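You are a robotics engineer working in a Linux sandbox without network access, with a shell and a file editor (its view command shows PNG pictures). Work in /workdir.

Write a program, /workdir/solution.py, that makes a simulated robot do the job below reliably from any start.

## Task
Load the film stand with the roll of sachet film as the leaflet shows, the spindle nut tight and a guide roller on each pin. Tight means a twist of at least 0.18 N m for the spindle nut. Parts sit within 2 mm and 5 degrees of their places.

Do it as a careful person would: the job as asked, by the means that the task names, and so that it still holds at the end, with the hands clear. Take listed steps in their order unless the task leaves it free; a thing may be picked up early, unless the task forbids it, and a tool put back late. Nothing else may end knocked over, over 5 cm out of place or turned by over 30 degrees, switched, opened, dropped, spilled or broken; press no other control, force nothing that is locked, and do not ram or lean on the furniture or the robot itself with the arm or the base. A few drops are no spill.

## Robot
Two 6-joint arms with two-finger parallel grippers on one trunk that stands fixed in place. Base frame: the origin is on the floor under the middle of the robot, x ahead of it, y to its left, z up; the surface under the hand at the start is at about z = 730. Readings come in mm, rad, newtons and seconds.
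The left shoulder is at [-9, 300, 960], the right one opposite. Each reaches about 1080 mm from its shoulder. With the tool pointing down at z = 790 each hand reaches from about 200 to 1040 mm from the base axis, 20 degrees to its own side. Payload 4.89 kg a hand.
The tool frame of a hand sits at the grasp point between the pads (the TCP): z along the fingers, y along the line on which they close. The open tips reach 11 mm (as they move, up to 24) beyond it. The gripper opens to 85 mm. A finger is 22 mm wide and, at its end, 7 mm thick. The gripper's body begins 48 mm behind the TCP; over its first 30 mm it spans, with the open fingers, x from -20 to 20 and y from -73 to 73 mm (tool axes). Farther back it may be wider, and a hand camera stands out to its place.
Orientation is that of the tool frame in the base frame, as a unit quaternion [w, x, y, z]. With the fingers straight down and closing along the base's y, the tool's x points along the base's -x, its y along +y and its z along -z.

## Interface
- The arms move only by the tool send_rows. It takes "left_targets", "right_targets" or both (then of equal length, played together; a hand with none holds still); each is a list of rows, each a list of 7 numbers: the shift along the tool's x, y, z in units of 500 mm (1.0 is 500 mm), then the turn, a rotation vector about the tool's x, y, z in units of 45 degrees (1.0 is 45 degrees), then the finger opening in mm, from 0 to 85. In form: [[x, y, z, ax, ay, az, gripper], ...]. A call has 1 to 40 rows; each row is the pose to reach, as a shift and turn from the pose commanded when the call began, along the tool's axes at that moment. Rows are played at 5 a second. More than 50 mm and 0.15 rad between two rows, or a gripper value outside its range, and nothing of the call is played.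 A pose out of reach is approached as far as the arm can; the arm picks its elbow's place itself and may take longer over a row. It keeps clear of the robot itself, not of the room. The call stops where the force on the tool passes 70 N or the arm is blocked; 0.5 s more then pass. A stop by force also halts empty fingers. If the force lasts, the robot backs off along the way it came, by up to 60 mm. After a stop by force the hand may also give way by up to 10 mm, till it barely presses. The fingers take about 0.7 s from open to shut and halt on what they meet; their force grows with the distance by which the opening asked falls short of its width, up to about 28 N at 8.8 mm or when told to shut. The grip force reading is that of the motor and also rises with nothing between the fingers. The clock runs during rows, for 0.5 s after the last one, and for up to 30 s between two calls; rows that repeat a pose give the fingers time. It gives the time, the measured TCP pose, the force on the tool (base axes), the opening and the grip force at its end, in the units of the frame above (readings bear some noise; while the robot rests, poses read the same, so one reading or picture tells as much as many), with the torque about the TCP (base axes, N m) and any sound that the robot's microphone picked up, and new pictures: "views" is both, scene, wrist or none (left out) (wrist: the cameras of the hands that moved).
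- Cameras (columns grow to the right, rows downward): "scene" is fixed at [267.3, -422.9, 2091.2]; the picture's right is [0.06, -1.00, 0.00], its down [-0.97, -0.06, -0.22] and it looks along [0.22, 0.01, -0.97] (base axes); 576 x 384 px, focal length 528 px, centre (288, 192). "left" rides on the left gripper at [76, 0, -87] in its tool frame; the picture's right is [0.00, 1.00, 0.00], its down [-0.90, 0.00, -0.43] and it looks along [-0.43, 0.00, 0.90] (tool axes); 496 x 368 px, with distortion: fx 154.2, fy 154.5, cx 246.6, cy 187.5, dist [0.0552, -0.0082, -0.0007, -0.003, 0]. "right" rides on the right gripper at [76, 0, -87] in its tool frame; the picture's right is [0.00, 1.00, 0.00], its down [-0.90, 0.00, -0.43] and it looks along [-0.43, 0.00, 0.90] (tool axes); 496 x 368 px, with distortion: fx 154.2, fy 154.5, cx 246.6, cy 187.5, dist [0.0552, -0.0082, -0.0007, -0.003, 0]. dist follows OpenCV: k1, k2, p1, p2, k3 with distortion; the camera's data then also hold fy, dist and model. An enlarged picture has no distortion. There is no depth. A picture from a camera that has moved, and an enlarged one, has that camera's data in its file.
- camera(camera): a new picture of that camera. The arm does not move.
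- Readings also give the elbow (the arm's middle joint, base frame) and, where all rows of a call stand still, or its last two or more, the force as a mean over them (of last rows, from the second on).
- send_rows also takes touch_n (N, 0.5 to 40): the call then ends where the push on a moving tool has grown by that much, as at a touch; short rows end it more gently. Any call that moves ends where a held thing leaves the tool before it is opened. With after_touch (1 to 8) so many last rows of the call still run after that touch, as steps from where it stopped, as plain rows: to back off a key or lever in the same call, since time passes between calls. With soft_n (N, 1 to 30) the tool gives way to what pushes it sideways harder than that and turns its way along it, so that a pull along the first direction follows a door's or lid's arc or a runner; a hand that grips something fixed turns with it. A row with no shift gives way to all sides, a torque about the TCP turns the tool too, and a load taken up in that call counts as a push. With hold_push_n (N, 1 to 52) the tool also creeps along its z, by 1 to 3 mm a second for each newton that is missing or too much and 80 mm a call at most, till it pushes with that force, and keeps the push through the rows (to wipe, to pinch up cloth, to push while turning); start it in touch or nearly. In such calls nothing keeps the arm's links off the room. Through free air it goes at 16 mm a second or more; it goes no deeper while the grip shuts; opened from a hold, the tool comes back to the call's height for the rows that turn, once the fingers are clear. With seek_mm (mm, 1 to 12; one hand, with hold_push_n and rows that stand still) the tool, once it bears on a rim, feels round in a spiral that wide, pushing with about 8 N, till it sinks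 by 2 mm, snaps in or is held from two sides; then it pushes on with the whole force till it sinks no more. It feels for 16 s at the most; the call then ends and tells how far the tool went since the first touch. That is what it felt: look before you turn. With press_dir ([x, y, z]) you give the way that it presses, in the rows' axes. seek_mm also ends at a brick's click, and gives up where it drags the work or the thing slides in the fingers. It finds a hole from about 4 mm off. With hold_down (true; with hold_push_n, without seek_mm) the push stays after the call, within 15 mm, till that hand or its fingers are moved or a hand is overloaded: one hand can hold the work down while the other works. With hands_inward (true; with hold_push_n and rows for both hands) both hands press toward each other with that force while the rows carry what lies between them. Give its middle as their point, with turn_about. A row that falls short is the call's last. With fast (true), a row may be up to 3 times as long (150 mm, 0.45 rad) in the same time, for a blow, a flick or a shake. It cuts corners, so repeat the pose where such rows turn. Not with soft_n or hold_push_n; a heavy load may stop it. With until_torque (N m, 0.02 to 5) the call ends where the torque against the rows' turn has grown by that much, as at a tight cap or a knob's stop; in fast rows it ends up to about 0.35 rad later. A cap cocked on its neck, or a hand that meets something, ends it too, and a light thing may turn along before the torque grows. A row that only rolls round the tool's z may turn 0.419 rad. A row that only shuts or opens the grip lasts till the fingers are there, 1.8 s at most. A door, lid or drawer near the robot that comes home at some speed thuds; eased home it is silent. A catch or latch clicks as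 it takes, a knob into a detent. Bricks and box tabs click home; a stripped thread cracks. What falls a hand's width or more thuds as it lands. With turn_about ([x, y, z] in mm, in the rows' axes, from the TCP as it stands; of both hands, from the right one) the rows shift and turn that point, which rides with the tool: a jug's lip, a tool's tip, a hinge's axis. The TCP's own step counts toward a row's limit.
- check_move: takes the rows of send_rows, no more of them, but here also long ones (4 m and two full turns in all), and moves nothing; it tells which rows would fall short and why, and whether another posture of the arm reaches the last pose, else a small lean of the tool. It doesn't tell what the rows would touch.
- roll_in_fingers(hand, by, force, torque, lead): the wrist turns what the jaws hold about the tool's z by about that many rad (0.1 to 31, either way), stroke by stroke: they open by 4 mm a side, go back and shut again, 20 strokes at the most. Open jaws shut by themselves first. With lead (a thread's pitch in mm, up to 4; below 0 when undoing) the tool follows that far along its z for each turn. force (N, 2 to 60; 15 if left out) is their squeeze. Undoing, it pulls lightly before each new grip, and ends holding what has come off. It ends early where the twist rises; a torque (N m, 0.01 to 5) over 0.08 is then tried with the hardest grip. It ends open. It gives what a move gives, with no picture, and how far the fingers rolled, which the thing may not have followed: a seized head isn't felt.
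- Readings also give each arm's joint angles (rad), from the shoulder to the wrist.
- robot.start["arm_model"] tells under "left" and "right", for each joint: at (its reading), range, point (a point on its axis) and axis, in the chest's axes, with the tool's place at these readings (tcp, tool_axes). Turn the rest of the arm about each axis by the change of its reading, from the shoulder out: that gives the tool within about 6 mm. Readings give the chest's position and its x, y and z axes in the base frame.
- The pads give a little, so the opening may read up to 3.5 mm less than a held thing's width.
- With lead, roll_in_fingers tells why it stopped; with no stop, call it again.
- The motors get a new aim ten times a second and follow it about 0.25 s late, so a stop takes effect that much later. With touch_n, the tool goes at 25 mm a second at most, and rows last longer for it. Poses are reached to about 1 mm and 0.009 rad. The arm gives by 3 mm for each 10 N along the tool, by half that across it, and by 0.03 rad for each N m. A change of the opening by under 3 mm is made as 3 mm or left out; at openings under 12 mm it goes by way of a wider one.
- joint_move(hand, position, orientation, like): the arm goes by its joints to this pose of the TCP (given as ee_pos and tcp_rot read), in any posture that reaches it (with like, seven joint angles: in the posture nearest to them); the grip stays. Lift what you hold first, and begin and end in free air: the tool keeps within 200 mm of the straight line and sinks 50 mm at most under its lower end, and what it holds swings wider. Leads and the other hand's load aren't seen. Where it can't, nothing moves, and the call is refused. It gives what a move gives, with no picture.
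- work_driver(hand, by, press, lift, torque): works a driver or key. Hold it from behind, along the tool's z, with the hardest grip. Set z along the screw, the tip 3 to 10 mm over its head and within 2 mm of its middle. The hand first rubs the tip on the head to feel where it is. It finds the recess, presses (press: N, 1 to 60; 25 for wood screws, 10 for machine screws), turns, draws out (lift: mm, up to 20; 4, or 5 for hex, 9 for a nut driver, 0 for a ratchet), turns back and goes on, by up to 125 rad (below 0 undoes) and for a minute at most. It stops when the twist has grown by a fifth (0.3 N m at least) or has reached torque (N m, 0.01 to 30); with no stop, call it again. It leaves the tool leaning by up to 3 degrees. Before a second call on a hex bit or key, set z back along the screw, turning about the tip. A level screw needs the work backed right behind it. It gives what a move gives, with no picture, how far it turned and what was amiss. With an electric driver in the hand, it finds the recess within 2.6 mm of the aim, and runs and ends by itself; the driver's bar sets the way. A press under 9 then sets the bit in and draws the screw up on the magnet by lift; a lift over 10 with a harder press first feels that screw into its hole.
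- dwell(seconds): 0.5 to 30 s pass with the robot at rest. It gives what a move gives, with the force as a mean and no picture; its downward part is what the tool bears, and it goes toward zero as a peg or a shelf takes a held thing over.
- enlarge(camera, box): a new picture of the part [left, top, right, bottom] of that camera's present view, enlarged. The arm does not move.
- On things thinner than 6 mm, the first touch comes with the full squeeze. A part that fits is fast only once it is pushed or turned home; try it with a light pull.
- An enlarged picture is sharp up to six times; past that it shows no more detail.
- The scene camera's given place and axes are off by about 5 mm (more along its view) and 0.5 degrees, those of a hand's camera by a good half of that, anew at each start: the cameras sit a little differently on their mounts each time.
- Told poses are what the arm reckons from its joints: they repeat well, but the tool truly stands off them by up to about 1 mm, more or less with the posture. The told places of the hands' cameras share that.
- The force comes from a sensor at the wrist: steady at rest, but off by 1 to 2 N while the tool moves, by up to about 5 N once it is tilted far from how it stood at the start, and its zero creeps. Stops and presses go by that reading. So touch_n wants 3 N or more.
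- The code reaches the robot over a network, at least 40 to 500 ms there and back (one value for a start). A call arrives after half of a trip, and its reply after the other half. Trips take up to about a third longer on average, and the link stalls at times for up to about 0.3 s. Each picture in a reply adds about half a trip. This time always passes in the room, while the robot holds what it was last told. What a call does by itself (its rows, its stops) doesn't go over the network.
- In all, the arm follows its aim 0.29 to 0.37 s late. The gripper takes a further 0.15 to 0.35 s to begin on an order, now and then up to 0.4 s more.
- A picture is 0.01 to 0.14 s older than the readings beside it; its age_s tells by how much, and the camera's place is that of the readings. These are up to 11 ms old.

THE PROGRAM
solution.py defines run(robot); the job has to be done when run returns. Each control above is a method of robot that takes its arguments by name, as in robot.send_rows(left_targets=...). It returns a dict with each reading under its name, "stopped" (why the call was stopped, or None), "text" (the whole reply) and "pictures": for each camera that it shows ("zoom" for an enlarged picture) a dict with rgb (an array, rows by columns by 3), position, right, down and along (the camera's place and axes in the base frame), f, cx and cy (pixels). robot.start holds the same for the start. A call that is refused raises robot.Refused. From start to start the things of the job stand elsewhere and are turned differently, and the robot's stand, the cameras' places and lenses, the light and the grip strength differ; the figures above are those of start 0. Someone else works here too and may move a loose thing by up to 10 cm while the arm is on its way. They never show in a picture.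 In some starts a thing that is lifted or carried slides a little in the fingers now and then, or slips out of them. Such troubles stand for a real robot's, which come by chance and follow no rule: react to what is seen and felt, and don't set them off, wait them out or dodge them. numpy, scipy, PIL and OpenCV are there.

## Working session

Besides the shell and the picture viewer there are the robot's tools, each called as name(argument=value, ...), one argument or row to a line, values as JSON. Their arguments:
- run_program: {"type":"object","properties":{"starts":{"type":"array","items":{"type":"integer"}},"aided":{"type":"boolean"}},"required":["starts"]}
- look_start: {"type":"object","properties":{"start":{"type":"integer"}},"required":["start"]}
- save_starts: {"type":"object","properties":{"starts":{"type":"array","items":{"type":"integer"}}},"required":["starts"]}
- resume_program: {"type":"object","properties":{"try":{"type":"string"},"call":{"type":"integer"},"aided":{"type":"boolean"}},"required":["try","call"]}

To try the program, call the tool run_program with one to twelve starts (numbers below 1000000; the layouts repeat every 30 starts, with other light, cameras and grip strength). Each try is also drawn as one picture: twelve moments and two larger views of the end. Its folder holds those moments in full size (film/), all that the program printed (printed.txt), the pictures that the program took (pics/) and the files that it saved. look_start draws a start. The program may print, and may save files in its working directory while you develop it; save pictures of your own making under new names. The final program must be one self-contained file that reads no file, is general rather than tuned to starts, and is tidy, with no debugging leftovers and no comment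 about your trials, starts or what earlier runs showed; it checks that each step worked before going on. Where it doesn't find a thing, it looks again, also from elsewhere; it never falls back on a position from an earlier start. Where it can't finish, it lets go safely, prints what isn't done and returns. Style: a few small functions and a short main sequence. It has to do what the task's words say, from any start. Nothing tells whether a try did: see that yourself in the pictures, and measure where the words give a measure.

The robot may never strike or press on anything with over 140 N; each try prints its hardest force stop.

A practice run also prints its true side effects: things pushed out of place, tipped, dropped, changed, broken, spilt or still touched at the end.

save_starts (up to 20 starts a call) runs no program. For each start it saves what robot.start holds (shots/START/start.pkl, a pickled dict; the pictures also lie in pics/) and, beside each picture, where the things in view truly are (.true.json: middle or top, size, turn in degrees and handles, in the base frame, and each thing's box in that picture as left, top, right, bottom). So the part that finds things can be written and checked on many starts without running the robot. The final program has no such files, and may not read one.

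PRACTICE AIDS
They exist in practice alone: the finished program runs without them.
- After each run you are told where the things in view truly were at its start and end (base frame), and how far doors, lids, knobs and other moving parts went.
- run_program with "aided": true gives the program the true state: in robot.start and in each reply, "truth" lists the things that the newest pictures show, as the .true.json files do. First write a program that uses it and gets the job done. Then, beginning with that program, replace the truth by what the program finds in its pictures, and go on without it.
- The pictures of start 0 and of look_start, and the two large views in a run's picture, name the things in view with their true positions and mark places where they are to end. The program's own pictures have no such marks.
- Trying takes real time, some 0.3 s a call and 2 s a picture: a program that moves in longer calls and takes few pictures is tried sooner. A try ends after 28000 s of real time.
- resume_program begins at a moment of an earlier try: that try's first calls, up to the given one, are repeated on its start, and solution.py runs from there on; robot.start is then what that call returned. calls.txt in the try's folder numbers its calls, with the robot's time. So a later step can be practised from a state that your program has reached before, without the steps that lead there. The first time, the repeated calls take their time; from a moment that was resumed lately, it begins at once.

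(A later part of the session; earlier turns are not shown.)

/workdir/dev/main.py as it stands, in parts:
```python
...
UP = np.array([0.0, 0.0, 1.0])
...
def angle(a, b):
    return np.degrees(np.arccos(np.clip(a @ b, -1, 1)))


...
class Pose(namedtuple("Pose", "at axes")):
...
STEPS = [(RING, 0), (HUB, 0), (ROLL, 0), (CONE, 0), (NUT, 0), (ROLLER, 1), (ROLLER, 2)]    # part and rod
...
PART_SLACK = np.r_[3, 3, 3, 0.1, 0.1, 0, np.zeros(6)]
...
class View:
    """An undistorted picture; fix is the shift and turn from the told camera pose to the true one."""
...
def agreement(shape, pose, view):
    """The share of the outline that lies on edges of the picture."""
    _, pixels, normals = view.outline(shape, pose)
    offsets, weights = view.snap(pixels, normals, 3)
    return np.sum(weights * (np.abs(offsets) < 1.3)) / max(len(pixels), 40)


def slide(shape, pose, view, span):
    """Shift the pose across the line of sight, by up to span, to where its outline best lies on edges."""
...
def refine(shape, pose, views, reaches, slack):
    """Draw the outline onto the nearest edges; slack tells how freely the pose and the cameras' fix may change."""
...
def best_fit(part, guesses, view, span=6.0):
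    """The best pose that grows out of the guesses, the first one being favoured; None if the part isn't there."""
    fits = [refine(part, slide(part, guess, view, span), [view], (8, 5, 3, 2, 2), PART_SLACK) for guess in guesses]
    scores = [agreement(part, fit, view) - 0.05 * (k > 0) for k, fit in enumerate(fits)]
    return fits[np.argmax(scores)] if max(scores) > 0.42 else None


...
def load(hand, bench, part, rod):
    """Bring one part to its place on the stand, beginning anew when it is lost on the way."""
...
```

View /workdir/dev/m.png

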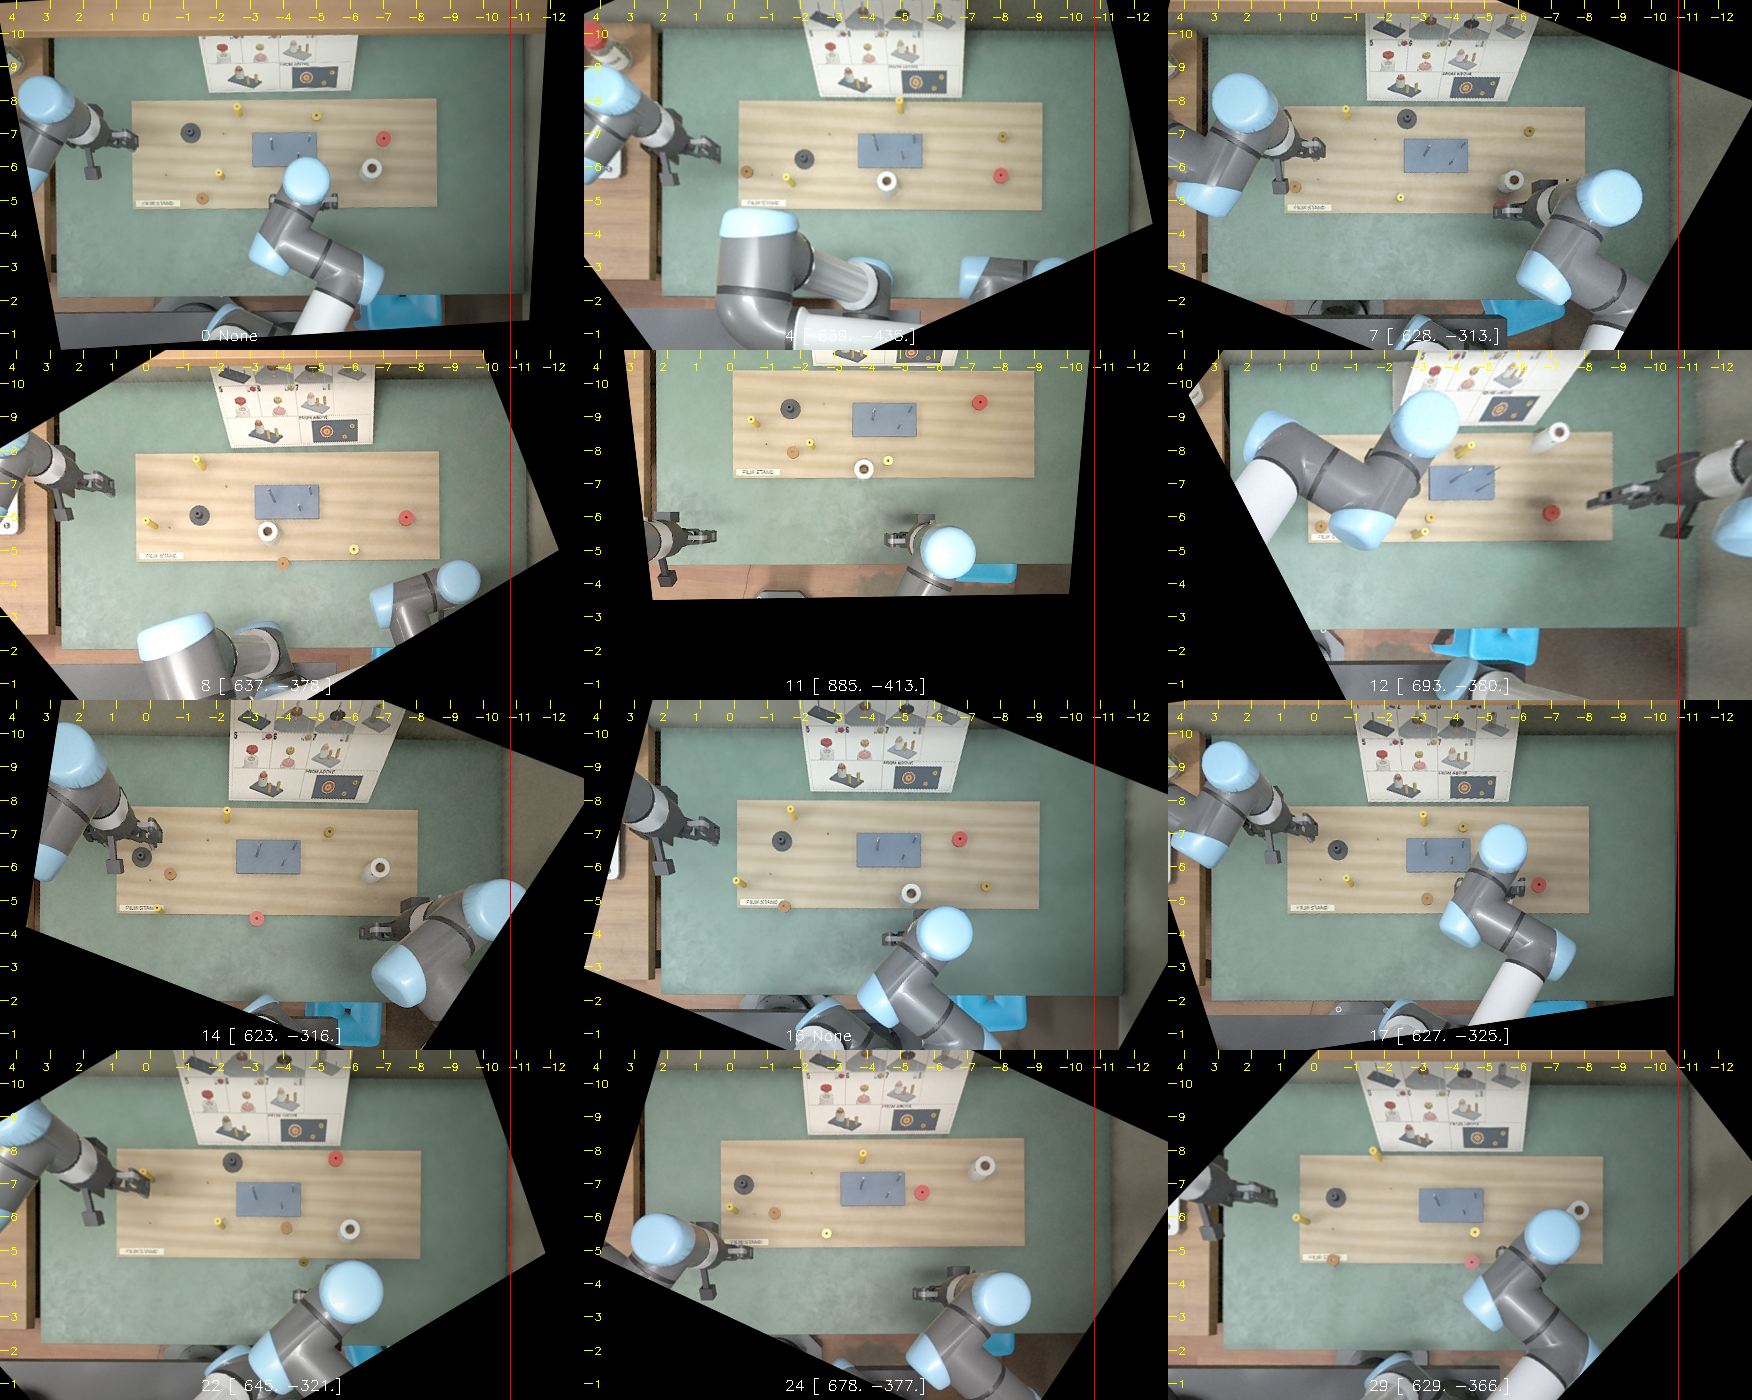

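```bash
cd /workdir && grep -n "TESTDROP spindle" -A42 runs/019_start135/log.txt | cut -c1-220; echo; grep -n "TESTDROP spindle" -A60 runs/019_start137/log.txt | cut -c1-220
```

```text
154:[  444] TESTDROP spindle nut 5 8
155-[  448]    fit#86 spindle nut None 
156-[  448] on rod spindle nut None
157-[  454]    survey#87 roller 1.01 [ 729 -488  770] t0
158-[  457]    survey#88 roller 1.03 [ 729 -488  770] t0; nut 0.94 [ 500 -437  748] t0; roller 0.90 [ 490 -367  770] t0; nut 0.54 [ 819 -586  738] t0
159-[  461]    survey#89 nut 1.01 [ 500 -438  748] t0; roller 0.94 [ 491 -366  770] t0; roller 0.89 [ 726 -487  770] t0; nut 0.86 [ 730 -487  753] t90
160-[  461]    fit#90 spindle nut [ 501.4 -438.6  744.9] tilt 9.5 agr 0.76 d [ 1.4 -0.3 -2.6]
161-[  461] grasp spindle nut [ 501.4 -438.6  744.9] tilt 9.5 tool z [0.15, -0.06, -0.99] y [0.7, 0.71, 0.06] open 44.0 room 20.3 head 0.8
162-[  467]    fit#91 spindle nut [ 500.  -438.5  744.2] tilt 0.1 agr 0.57 d [-1.4  0.1 -0.7]
163-[  467] grasp spindle nut [ 500.  -438.5  747.5] tilt 0.0 tool z [0.0, -0.0, -1.0] y [0.5, 0.87, 0.0] open 44.0 room 14.4 head 4.5
164-[  472]    fit#92 spindle nut [ 499.6 -438.1  744.3] tilt 0.6 agr 0.57 d [-0.4  0.4 -3.2]
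165-[  480] picked gap 27.2 force 42.1
166-[  480]    mount plan (0, np.float64(19.0))
167-[  486]    fit#93 spindle nut [ 634.6 -426.3  885.9] tilt 0.7 agr 0.63 d [-0.9 -0.  -3.5]
168-[  486]    held [ 0.9 -0.  24.4] axis [-0.006, 0.005, -1.0] change [ 0.9 -0.   3.5]
169-[  489]    fit#94 spindle nut [ 635.2 -425.3  867.3] tilt 0.0 agr 0.63 d [-0.  -0.   0.1]
170-[  489]    held [ 0.9 -0.  24.3] axis [-0.005, 0.004, -1.0] change [ 0.  -0.  -0.1]
171-[  489]    mount plan (0, np.float64(19.0))
172-[  500]    fit#95 spindle nut [ 633.7 -425.3  846.2] tilt 1.6 agr 0.45 d [-1.6 -0.   0.7]
173-[  500] on rod spindle nut [-1.6 -0.   0.7] tilt 1.6
174-[  503]    fit#96 spindle nut [ 633.8 -425.2  846.4] tilt 5.2 agr 0.52 d [-1.5  0.1  0.9]
175-[  503] on rod spindle nut [-1.5  0.1  0.9] tilt 5.2
176-[  506] rolled 18.675 7 None [634.1, -425.3, 868.3] []
177-[  582]    fit#97 spindle nut [ 633.  -425.3  847.7] tilt 1.0 agr 0.53 d [-2.2 -0.   2.2]
178-[  582] on rod spindle nut [-2.2 -0.   2.2] tilt 1.0
179-[  586] rolled 18.675 7 None [634.9, -425.6, 869.7] []
180-[  661]    fit#98 spindle nut [ 632.7 -425.2  847.6] tilt 5.7 agr 0.55 d [-2.6  0.   2.1]
181-[  661] on rod spindle nut [-2.6  0.   2.1] tilt 5.7
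182-[  665] rolled 18.675 7 None [634.8, -425.6, 868.2] []
183-[  740]    fit#99 spindle nut [ 632.3 -425.3  848.6] tilt 2.4 agr 0.46 d [-3.  -0.   3.1]
184-[  740] on rod spindle nut [-3.  -0.   3.1] tilt 2.4
185-[  744] rolled 18.5 7 None [635.5, -425.1, 870.0] []
186-[  819]    fit#100 spindle nut [ 633.3 -425.1  846.7] tilt 1.5 agr 0.47 d [-2.   0.1  1.2]
187-[  819] on rod spindle nut [-2.   0.1  1.2] tilt 1.5
188-[  823] rolled 18.5 7 None [634.6, -425.4, 868.3] []
189-[  897]    fit#101 spindle nut [ 632.6 -424.9  848. ] tilt 2.8 agr 0.43 d [-2.7  0.4  2.5]
190-[  897] on rod spindle nut [-2.7  0.4  2.5] tilt 2.8
191-[  901] rolled 18.675 7 None [635.5, -424.9, 869.2] []
192-[  977]    fit#102 spindle nut [ 632.4 -425.1  850. ] tilt 2.0 agr 0.53 d [-2.9  0.2  4.5]
193-[  977] on rod spindle nut [-2.9  0.2  4.5] tilt 2.0
194-[  981] rolled 6.109 3 the grip shut on nothing [635.2, -425.5, 874.0] []
195-[ 1026]    fit#103 spindle nut [ 633.3 -424.9  846.4] tilt 4.9 agr 0.51 d [-2.   0.4  0.9]
196-[ 1026] on rod spindle nut [-2.   0.4  0.9] tilt 4.9

83:[  262] TESTDROP spindle nut 1 7
84-[  264]    fit#40 spindle nut None 
85-[  264] on rod spindle nut None
86-[  267]    survey#41 roller 0.99 [ 736 -319  771] t0; nut 0.93 [ 710 -388  752] t42; nut 0.64 [ 822 -380  742] t42
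87-[  271]    survey#42 roller 0.97 [ 735 -318  771] t0; nut 0.88 [ 709 -387  754] t90; nut 0.56 [ 825 -373  744] t65
88-[  271]    fit#43 spindle nut [ 707.4 -386.9  756.6] tilt 89.9 agr 0.57 d [-1.4  0.1  3. ]
89-[  271] grasp spindle nut [ 707.4 -386.9  756.6] tilt 89.9 tool z [-0.01, 0.08, -1.0] y [-0.18, 0.98, 0.08] open 44.0 room 10.0 head 10.2
90-[  276]    fit#44 spindle nut [ 707.2 -387.2  754.1] tilt 91.6 agr 0.57 d [-0.1 -0.3 -2.6]
91-[  284] picked gap 28.0 force 37.7
92-[  284] TROUBLE in turn_over : there is no room to turn the spindle nut over
93-[  295]       ! [ 709.5 -389.3  773.3] F [-0.5  1.1 -1. ] ['stopped in row 36 (right hand): the forc..']
94-[  304]    fit#45 spindle nut None 
95-[  304] on rod spindle nut None
96-[  308]    survey#46 roller 0.98 [ 736 -319  771] t0; nut 0.93 [ 710 -389  752] t42
97-[  312]    survey#47 roller 0.98 [ 735 -318  771] t0; nut 0.88 [ 708 -388  754] t90; nut 0.54 [ 825 -372  744] t65
98-[  312]    fit#48 spindle nut [ 707.1 -388.3  755.5] tilt 90.0 agr 0.65 d [-1.2 -0.3  2. ]
99-[  312] grasp spindle nut [ 707.1 -388.3  755.5] tilt 90.0 tool z [-0.02, 0.1, -1.0] y [-0.16, 0.98, 0.1] open 44.0 room 10.7 head 8.9
100-[  318]    fit#49 spindle nut [ 706.6 -388.   754.3] tilt 90.7 agr 0.55 d [-0.5  0.2 -1.2]
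101-[  325] picked gap 28.0 force 37.5
102-[  325] TROUBLE in turn_over : there is no room to turn the spindle nut over
103-[  346]    fit#50 spindle nut None 
104-[  346] on rod spindle nut None
105-[  350]    survey#51 roller 0.98 [ 736 -319  771] t0; nut 0.92 [ 709 -387  752] t42; nut 0.70 [ 822 -380  742] t42
106-[  354]    survey#52 roller 0.98 [ 735 -318  771] t0; nut 0.88 [ 708 -387  754] t90; nut 0.57 [ 825 -372  744] t65
107-[  354]    fit#53 spindle nut [ 706.4 -386.8  755.3] tilt 89.9 agr 0.70 d [-1.3 -0.2  1.8]
108-[  354] grasp spindle nut [ 706.4 -386.8  755.3] tilt 89.9 tool z [-0.02, 0.1, -0.99] y [-0.16, 0.98, 0.1] open 44.0 room 10.3 head 8.6
109-[  359]    fit#54 spindle nut [ 706.3 -387.1  754.2] tilt 91.0 agr 0.61 d [-0.1 -0.3 -1.2]
110-[  367]       ! [ 708.3 -388.5  793.3] F [-0.2  1.1 -2.7] ['stopped in row 4 (right hand): the held thing left the tool; the commanded pose is now the measured one']
111-[  367] TROUBLE in pick : a move was stopped: stopped in row 4 (right hand): the held thing left the tool; the commanded pose is now the measured one
112-[  372]    fit#55 spindle nut None 
113-[  372] on rod spindle nut None
114-[  377]    survey#56 roller 0.99 [ 736 -319  771] t0; nut 0.92 [ 707 -379  752] t42; nut 0.62 [ 824 -380  742] t42
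115-[  381]    survey#57 roller 0.97 [ 734 -318  771] t0; nut 0.88 [ 706 -379  754] t90
116-[  381]    fit#58 spindle nut [ 704.9 -378.4  756.2] tilt 89.9 agr 0.60 d [-1.2  0.2  2.7]
117-[  381] grasp spindle nut [ 704.9 -378.4  756.2] tilt 89.9 tool z [-0.01, 0.12, -0.99] y [-0.14, 0.98, 0.12] open 44.0 room 6.5 head 9.0
118-[  387]    fit#59 spindle nut [ 704.5 -378.9  754.3] tilt 90.9 agr 0.59 d [-0.3 -0.5 -1.9]
119-[  394] picked gap 28.0 force 37.8
120-[  394] TROUBLE in turn_over : there is no room to turn the spindle nut over
121-[  408]       ! [ 706.6 -380.7  773.2] F [ 0.6  1.5 -0.9] ['stopped in row 36 (right hand): the forc..']
122-[  416]    fit#60 spindle nut None 
123-[  416] on rod spindle nut None
124-[  421]    survey#61 roller 0.99 [ 735 -319  771] t0; nut 0.93 [ 708 -389  752] t42
125-[  425]    survey#62 roller 0.97 [ 735 -318  771] t0; nut 0.88 [ 707 -388  754] t90
126-[  425]    fit#63 spindle nut [ 705.3 -388.1  756. ] tilt 90.1 agr 0.59 d [-1.4  0.1  2.4]
127-[  425] grasp spindle nut [ 705.3 -388.1  756. ] tilt 90.1 tool z [-0.02, 0.13, -0.99] y [-0.13, 0.98, 0.13] open 44.0 room 11.8 head 8.6
128-[  430]    fit#64 spindle nut [ 705.3 -388.1  754. ] tilt 91.1 agr 0.55 d [-0. -0. -2.]
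129-[  438] picked gap 27.5 force 37.9
130-[  438] TROUBLE in turn_over : there is no room to turn the spindle nut over
131-[  449]       ! [ 707.7 -389.6  772.9] F [-0.8  1.4 -1.3] ['stopped in row 36 (right hand): the forc..']
132-[  458]    fit#65 spindle nut None 
133-[  458] on rod spindle nut None
134-[  458] TROUBLE in load : there is no room to turn the spindle nut over
135-[  460] END cpu 28
```

```bash
cd /workdir && cat > dev/raw.py <<'E'
import sys,pickle,numpy as np,cv2
out,cols=sys.argv[1],int(sys.argv[2]);T=[]
for f in sys.argv[3:]:
    d=pickle.load(open(f,'rb'));im=(255*(d[2]['rgb']/255.)**.7).astype(np.uint8)[...,::-1].copy()
    cv2.putText(im,f[5:],(3,14),0,.45,(0,255,255));T.append(im)
while len(T)%cols:T.append(0*T[0])
cv2.imwrite(out,np.vstack([np.hstack(T[i:i+cols]) for i in range(0,len(T),cols)]))
E
python3 dev/raw.py dev/m.png 3 runs/019_start135/bf_{090,092,093,095}.pkl runs/019_start137/bf_{043,044}.pkl $(grep "fit#.*spindle nut" runs/019_start139/log.txt | head -3 | sed 's/.*fit#\([0-9]*\).*/\1/' | xargs printf 'runs/019_start139/bf_%03d.pkl ')
```

```text
(no output)
```

View /workdir/dev/m.png

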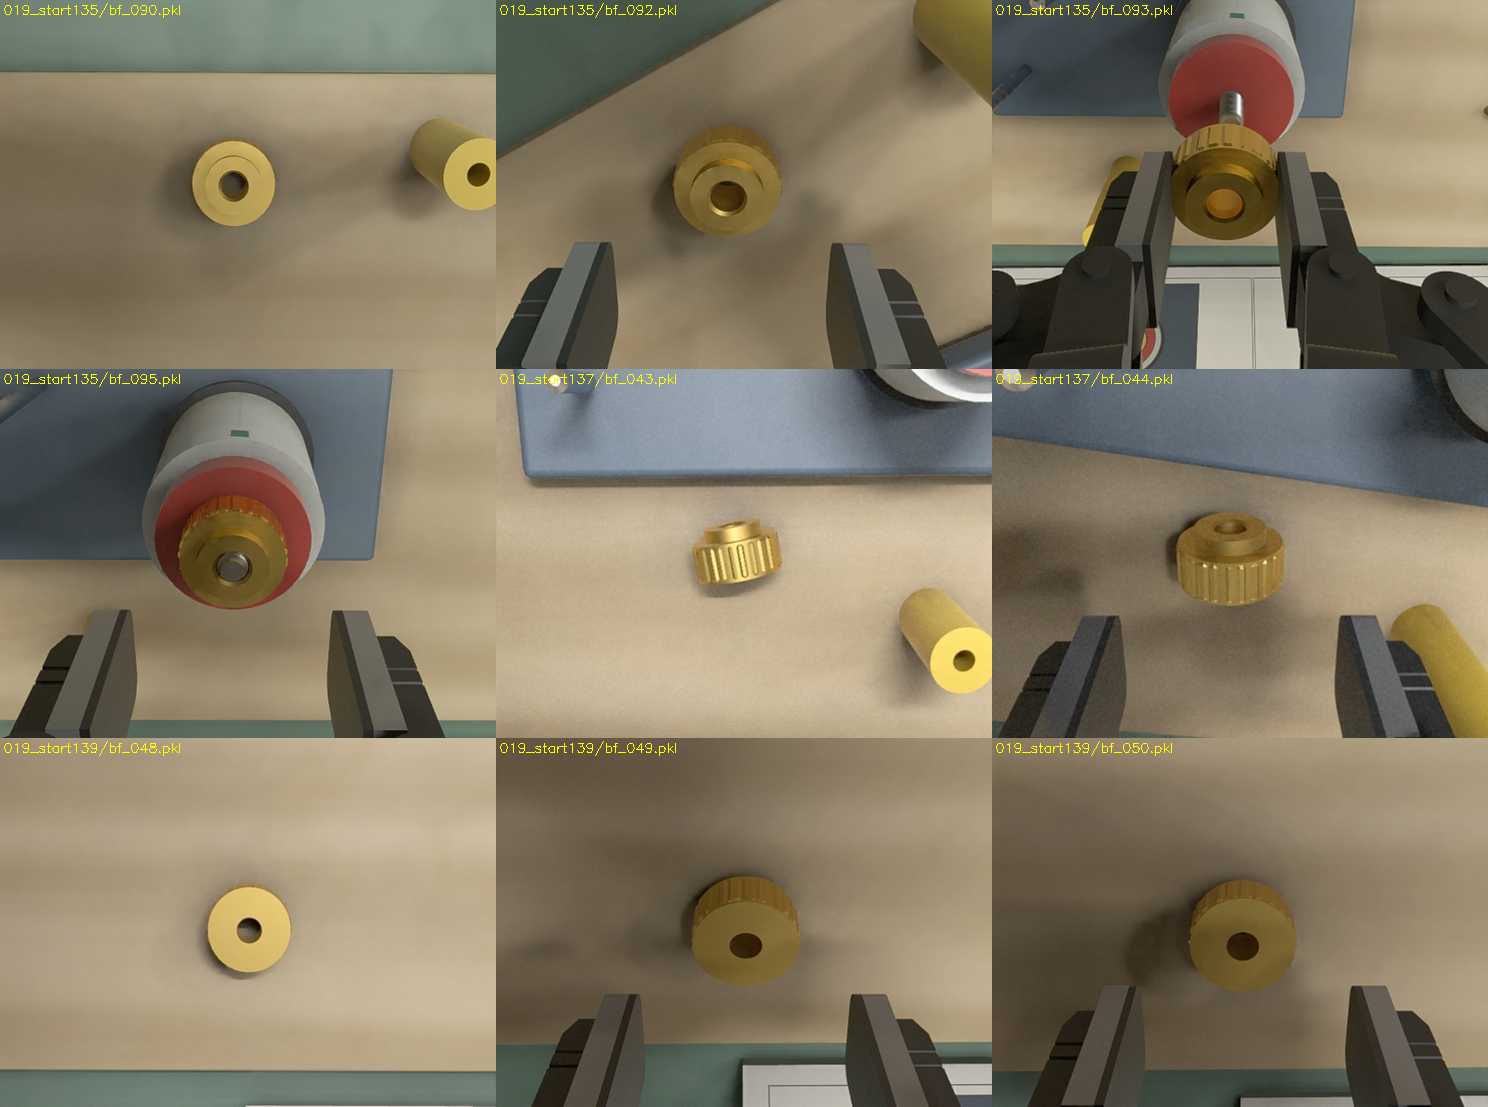

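```bash
cd /workdir && cat > dev/tflip.py <<'E'
import sys,glob,pickle,numpy as np
sys.path.insert(0,'dev')
import main as M
from main import *
P={p.name:p for p,_ in STEPS}
np.set_printoptions(precision=1,suppress=True)
for f in sorted(glob.glob('runs/01[6-9]*/bf_*.pkl')):
    name,g,pic,fix,span=pickle.load(open(f,'rb'))
    part=P[name];g=[Pose(*x) for x in g]
    if part.reversible or g[0].at[2]>765 or span!=6 or name!=sys.argv[1]: continue
    v=View(pic,fix)
    a=best_fit(part,g,v)
    if a is None: continue
    fl=Pose(g[0].at,g[0].axes*[1,-1,-1])
    b=refine(part,slide(part,fl,v,6),[v],(8,5,3,2,2),PART_SLACK)
    print(f[5:],'cam z %.0f'%v.told.at[2],'| %s t%.0f %.2f | flip %s t%.0f %.2f'%(a.at,angle(a.axis,UP),agreement(part,a,v),b.at,angle(b.axis,UP),agreement(part,b,v)))
E
python3 dev/tflip.py "spindle nut"
```

```text
016_start0/bf_028.pkl cam z 1079 | [ 733.7 -505.4  748.2] t10 0.99 | flip [ 733.  -505.3  751.9] t170 0.74
016_start0/bf_029.pkl cam z 886 | [ 731.9 -505.3  749.3] t0 0.85 | flip [ 734.9 -504.8  748.5] t167 0.32
016_start0/bf_030.pkl cam z 901 | [ 731.7 -505.4  749.4] t0 0.90 | flip [ 731.8 -505.5  753.4] t180 0.46
017_start63/bf_031.pkl cam z 1078 | [ 481.2 -443.   747. ] t9 0.91 | flip [ 480.5 -443.   750.9] t171 0.72
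017_start63/bf_032.pkl cam z 887 | [ 479.3 -442.9  748. ] t0 0.87 | flip [ 479.8 -443.1  750.3] t168 0.35
017_start63/bf_033.pkl cam z 901 | [ 478.8 -443.   748.1] t0 0.86 | flip [ 481.4 -443.1  744.6] t175 0.33
017_start68/bf_043.pkl cam z 1078 | [ 494.7 -606.   746.9] t9 1.00 | flip [ 494.  -606.   750.7] t171 0.75
017_start68/bf_044.pkl cam z 888 | [ 492.5 -605.8  748.4] t0 0.86 | flip [ 493.2 -605.5  750.3] t168 0.35
017_start68/bf_045.pkl cam z 901 | [ 492.2 -605.7  748.3] t1 0.77 | flip [ 491.5 -605.7  752.9] t171 0.39
017_start71/bf_027.pkl cam z 1078 | [ 765.7 -470.2  748.6] t9 0.93 | flip [ 765.2 -470.2  752. ] t171 0.75
017_start71/bf_028.pkl cam z 889 | [ 763.7 -470.   748.7] t0 0.90 | flip [ 763.6 -470.   751.9] t169 0.38
017_start71/bf_029.pkl cam z 901 | [ 763.7 -470.2  748.3] t0 0.84 | flip [ 763.7 -470.3  752.3] t179 0.42
017_start82/bf_030.pkl cam z 1077 | [ 455.2 -463.4  742.8] t43 0.82 | flip [ 451.9 -463.5  747.7] t178 0.26
017_start82/bf_031.pkl cam z 864 | [ 454.6 -463.5  742.8] t42 0.84 | flip [ 451.7 -463.5  745.8] t139 0.59
017_start85/bf_027.pkl cam z 1079 | [ 812.8 -607.7  747.4] t9 0.96 | flip [ 812.2 -607.7  751.2] t170 0.74
017_start85/bf_028.pkl cam z 886 | [ 810.9 -607.6  748.5] t0 0.84 | flip [ 811.4 -607.3  750.8] t168 0.30
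017_start85/bf_029.pkl cam z 901 | [ 810.7 -607.6  748.6] t0 0.88 | flip [ 810.7 -607.7  752.6] t180 0.43
018_start100/bf_031.pkl cam z 1077 | [ 583.2 -619.9  748. ] t10 0.97 | flip [ 582.5 -619.9  752.1] t170 0.73
018_start100/bf_032.pkl cam z 887 | [ 581.3 -620.1  748.5] t0 0.81 | flip [ 582.9 -619.9  749.7] t168 0.30
018_start100/bf_033.pkl cam z 901 | [ 581.1 -620.2  748.5] t0 0.76 | flip [ 580.4 -620.1  752.8] t171 0.37
018_start102/bf_043.pkl cam z 1077 | [ 584.3 -317.5  748.2] t10 0.91 | flip [ 583.6 -317.6  752.3] t170 0.68
018_start102/bf_044.pkl cam z 887 | [ 582.4 -317.3  748.6] t0 0.61 | flip [ 583.  -317.4  750.9] t169 0.28
018_start102/bf_045.pkl cam z 901 | [ 582.3 -317.2  748.6] t1 0.73 | flip [ 583.4 -316.9  746.4] t178 0.26
018_start103/bf_028.pkl cam z 1078 | [ 743.3 -526.3  747.8] t10 0.98 | flip [ 742.7 -526.4  751.4] t170 0.73
018_start103/bf_029.pkl cam z 885 | [ 741.  -526.5  748.8] t1 0.85 | flip [ 742.1 -526.1  750.2] t168 0.32
018_start103/bf_030.pkl cam z 901 | [ 740.9 -526.6  749.2] t0 0.81 | flip [ 740.2 -526.4  753.6] t171 0.41
018_start104/bf_032.pkl cam z 1077 | [ 712.1 -538.9  748.6] t9 0.93 | flip [ 711.5 -538.9  752.1] t170 0.74
018_start104/bf_033.pkl cam z 888 | [ 710.1 -539.2  748.8] t0 0.82 | flip [ 710.6 -539.3  751.1] t169 0.31
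018_start104/bf_034.pkl cam z 902 | [ 710.  -539.3  749.1] t1 0.67 | flip [ 709.2 -539.3  753.7] t172 0.37
018_start91/bf_033.pkl cam z 1078 | [ 697.5 -758.6  748.6] t9 0.94 | flip [ 696.9 -758.6  752.3] t170 0.68
018_start91/bf_034.pkl cam z 888 | [ 695.6 -758.4  748.6] t1 0.78 | flip [ 695.3 -758.4  751.9] t169 0.31
018_start91/bf_035.pkl cam z 902 | [ 695.4 -758.3  748.9] t0 0.72 | flip [ 694.5 -758.3  753.8] t172 0.42
018_start92/bf_029.pkl cam z 1078 | [ 545.6 -372.2  747.9] t9 0.94 | flip [ 545.  -372.3  751.8] t171 0.74
018_start92/bf_030.pkl cam z 887 | [ 544.  -372.1  748.4] t0 0.80 | flip [ 543.3 -372.2  752.1] t170 0.32
018_start92/bf_031.pkl cam z 901 | [ 543.8 -372.2  748.8] t0 0.72 | flip [ 542.9 -372.2  753.5] t172 0.41
018_start94/bf_031.pkl cam z 1078 | [ 677.7 -792.   748.7] t10 0.84 | flip [ 677.1 -792.   752.5] t169 0.55
018_start94/bf_032.pkl cam z 887 | [ 676.2 -792.3  748.9] t0 0.73 | flip [ 676.7 -792.5  751.1] t170 0.31
018_start94/bf_033.pkl cam z 901 | [ 675.8 -792.1  749.2] t0 0.73 | flip [ 675.  -792.2  753.9] t172 0.31
018_start95/bf_050.pkl cam z 1078 | [ 579.7 -618.3  748.2] t10 0.93 | flip [ 579.  -618.3  752.1] t170 0.70
018_start95/bf_051.pkl cam z 886 | [ 577.7 -618.1  748.4] t0 0.84 | flip [ 579.6 -618.5  748.9] t168 0.35
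018_start95/bf_052.pkl cam z 901 | [ 577.4 -618.4  748.5] t1 0.78 | flip [ 576.6 -618.4  753.3] t172 0.34
018_start96/bf_030.pkl cam z 1078 | [ 752.7 -672.6  747.2] t9 0.93 | flip [ 752.2 -672.6  751. ] t171 0.69
018_start96/bf_031.pkl cam z 887 | [ 750.5 -672.7  748.3] t1 0.83 | flip [ 749.4 -672.8  752.6] t170 0.36
018_start96/bf_032.pkl cam z 902 | [ 750.3 -672.7  748.5] t1 0.82 | flip [ 749.2 -672.6  753.7] t171 0.42
018_start97/bf_028.pkl cam z 1078 | [ 707.6 -638.1  747.9] t10 0.92 | flip [ 706.9 -638.1  751.7] t169 0.65
018_start97/bf_029.pkl cam z 885 | [ 705.6 -637.7  748.6] t1 0.70 | flip [ 706.1 -637.8  750.7] t169 0.32
018_start97/bf_030.pkl cam z 901 | [ 705.5 -637.7  748.3] t1 0.78 | flip [ 704.4 -637.7  753.4] t172 0.36
018_start99/bf_040.pkl cam z 1078 | [ 524.2 -658.4  749. ] t9 0.91 | flip [ 523.6 -658.5  753. ] t171 0.69
018_start99/bf_041.pkl cam z 889 | [ 522.5 -658.6  748.7] t0 0.87 | flip [ 523.5 -658.8  750.2] t169 0.34
018_start99/bf_042.pkl cam z 901 | [ 522.3 -658.8  748.9] t0 0.87 | flip [ 521.4 -658.7  753.7] t172 0.38
019_start135/bf_083.pkl cam z 1078 | [ 492.1 -431.2  748.1] t9 0.94 | flip [ 491.5 -431.2  751.9] t171 0.69
019_start135/bf_084.pkl cam z 892 | [ 490.2 -431.1  748.5] t0 0.75 | flip [ 489.7 -430.7  752.3] t170 0.41
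019_start135/bf_085.pkl cam z 902 | [ 489.8 -431.5  748.6] t0 0.85 | flip [ 491.3 -430.   746.2] t174 0.29
019_start135/bf_090.pkl cam z 1078 | [ 501.4 -438.6  744.9] t10 0.76 | flip [ 500.8 -438.   748.2] t173 0.64
019_start135/bf_091.pkl cam z 887 | [ 500.  -438.5  744.2] t0 0.57 | flip [ 500.1 -438.7  747.7] t177 0.59
019_start135/bf_092.pkl cam z 902 | [ 499.6 -438.1  744.3] t1 0.57 | flip [ 499.4 -437.9  748.4] t177 0.57
019_start136/bf_100.pkl cam z 1077 | [ 530.9 -746.8  748.2] t10 0.93 | flip [ 530.2 -746.7  752.1] t170 0.69
019_start136/bf_101.pkl cam z 887 | [ 528.8 -747.   748.9] t0 0.88 | flip [ 530.5 -747.4  749.7] t168 0.36
019_start136/bf_102.pkl cam z 902 | [ 528.6 -746.7  749. ] t1 0.74 | flip [ 527.4 -746.6  754.4] t171 0.40
019_start136/bf_111.pkl cam z 1077 | [ 545.  -704.8  748.1] t10 0.97 | flip [ 544.3 -704.8  752.1] t170 0.74
019_start136/bf_112.pkl cam z 886 | [ 543.3 -704.8  748.6] t0 0.87 | flip [ 543.7 -704.9  750.9] t169 0.37
019_start136/bf_113.pkl cam z 901 | [ 542.9 -705.   749. ] t0 0.71 | flip [ 541.9 -705.   754. ] t171 0.39
019_start137/bf_037.pkl cam z 1077 | [ 719.2 -434.3  748.9] t9 0.92 | flip [ 718.6 -434.3  752.4] t171 0.71
019_start137/bf_038.pkl cam z 889 | [ 717.8 -434.4  748.8] t0 0.80 | flip [ 717.7 -434.4  752. ] t169 0.32
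019_start137/bf_039.pkl cam z 902 | [ 717.7 -434.3  749. ] t0 0.82 | flip [ 720.2 -434.7  745.8] t174 0.32
019_start137/bf_043.pkl cam z 1079 | [ 707.4 -386.9  756.6] t90 0.57 | flip [ 713.2 -386.5  756.8] t98 0.53
019_start137/bf_044.pkl cam z 909 | [ 707.2 -387.2  754.1] t92 0.57 | flip [ 710.9 -386.6  754.7] t90 0.48
019_start137/bf_048.pkl cam z 1078 | [ 707.1 -388.3  755.5] t90 0.65 | flip [ 712.9 -387.5  756.4] t98 0.46
019_start137/bf_049.pkl cam z 907 | [ 706.6 -388.   754.3] t91 0.55 | flip [ 710.3 -387.6  755. ] t90 0.44
019_start137/bf_053.pkl cam z 1078 | [ 706.4 -386.8  755.3] t90 0.70 | flip [ 712.2 -386.2  755.7] t98 0.57
019_start137/bf_054.pkl cam z 907 | [ 706.3 -387.1  754.2] t91 0.61 | flip [ 709.5 -386.6  755.7] t90 0.53
019_start137/bf_058.pkl cam z 1078 | [ 704.9 -378.4  756.2] t90 0.60 | flip [ 710.7 -378.1  755.2] t96 0.46
019_start137/bf_059.pkl cam z 908 | [ 704.5 -378.9  754.3] t91 0.59 | flip [ 708.5 -378.5  754.4] t90 0.51
019_start137/bf_063.pkl cam z 1078 | [ 705.3 -388.1  756. ] t90 0.59 | flip [ 711.2 -387.3  757.1] t98 0.42
019_start137/bf_064.pkl cam z 907 | [ 705.3 -388.1  754. ] t91 0.55 | flip [ 706.2 -388.5  758.4] t87 0.47
019_start139/bf_048.pkl cam z 1078 | [ 731.6 -619.   747.4] t10 0.97 | flip [ 731.  -619.   751.3] t170 0.69
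019_start139/bf_049.pkl cam z 885 | [ 729.1 -619.4  748.4] t1 0.85 | flip [ 729.5 -619.1  751. ] t168 0.27
019_start139/bf_050.pkl cam z 901 | [ 729.4 -619.4  748.2] t0 0.83 | flip [ 728.1 -619.3  753.5] t171 0.41
```

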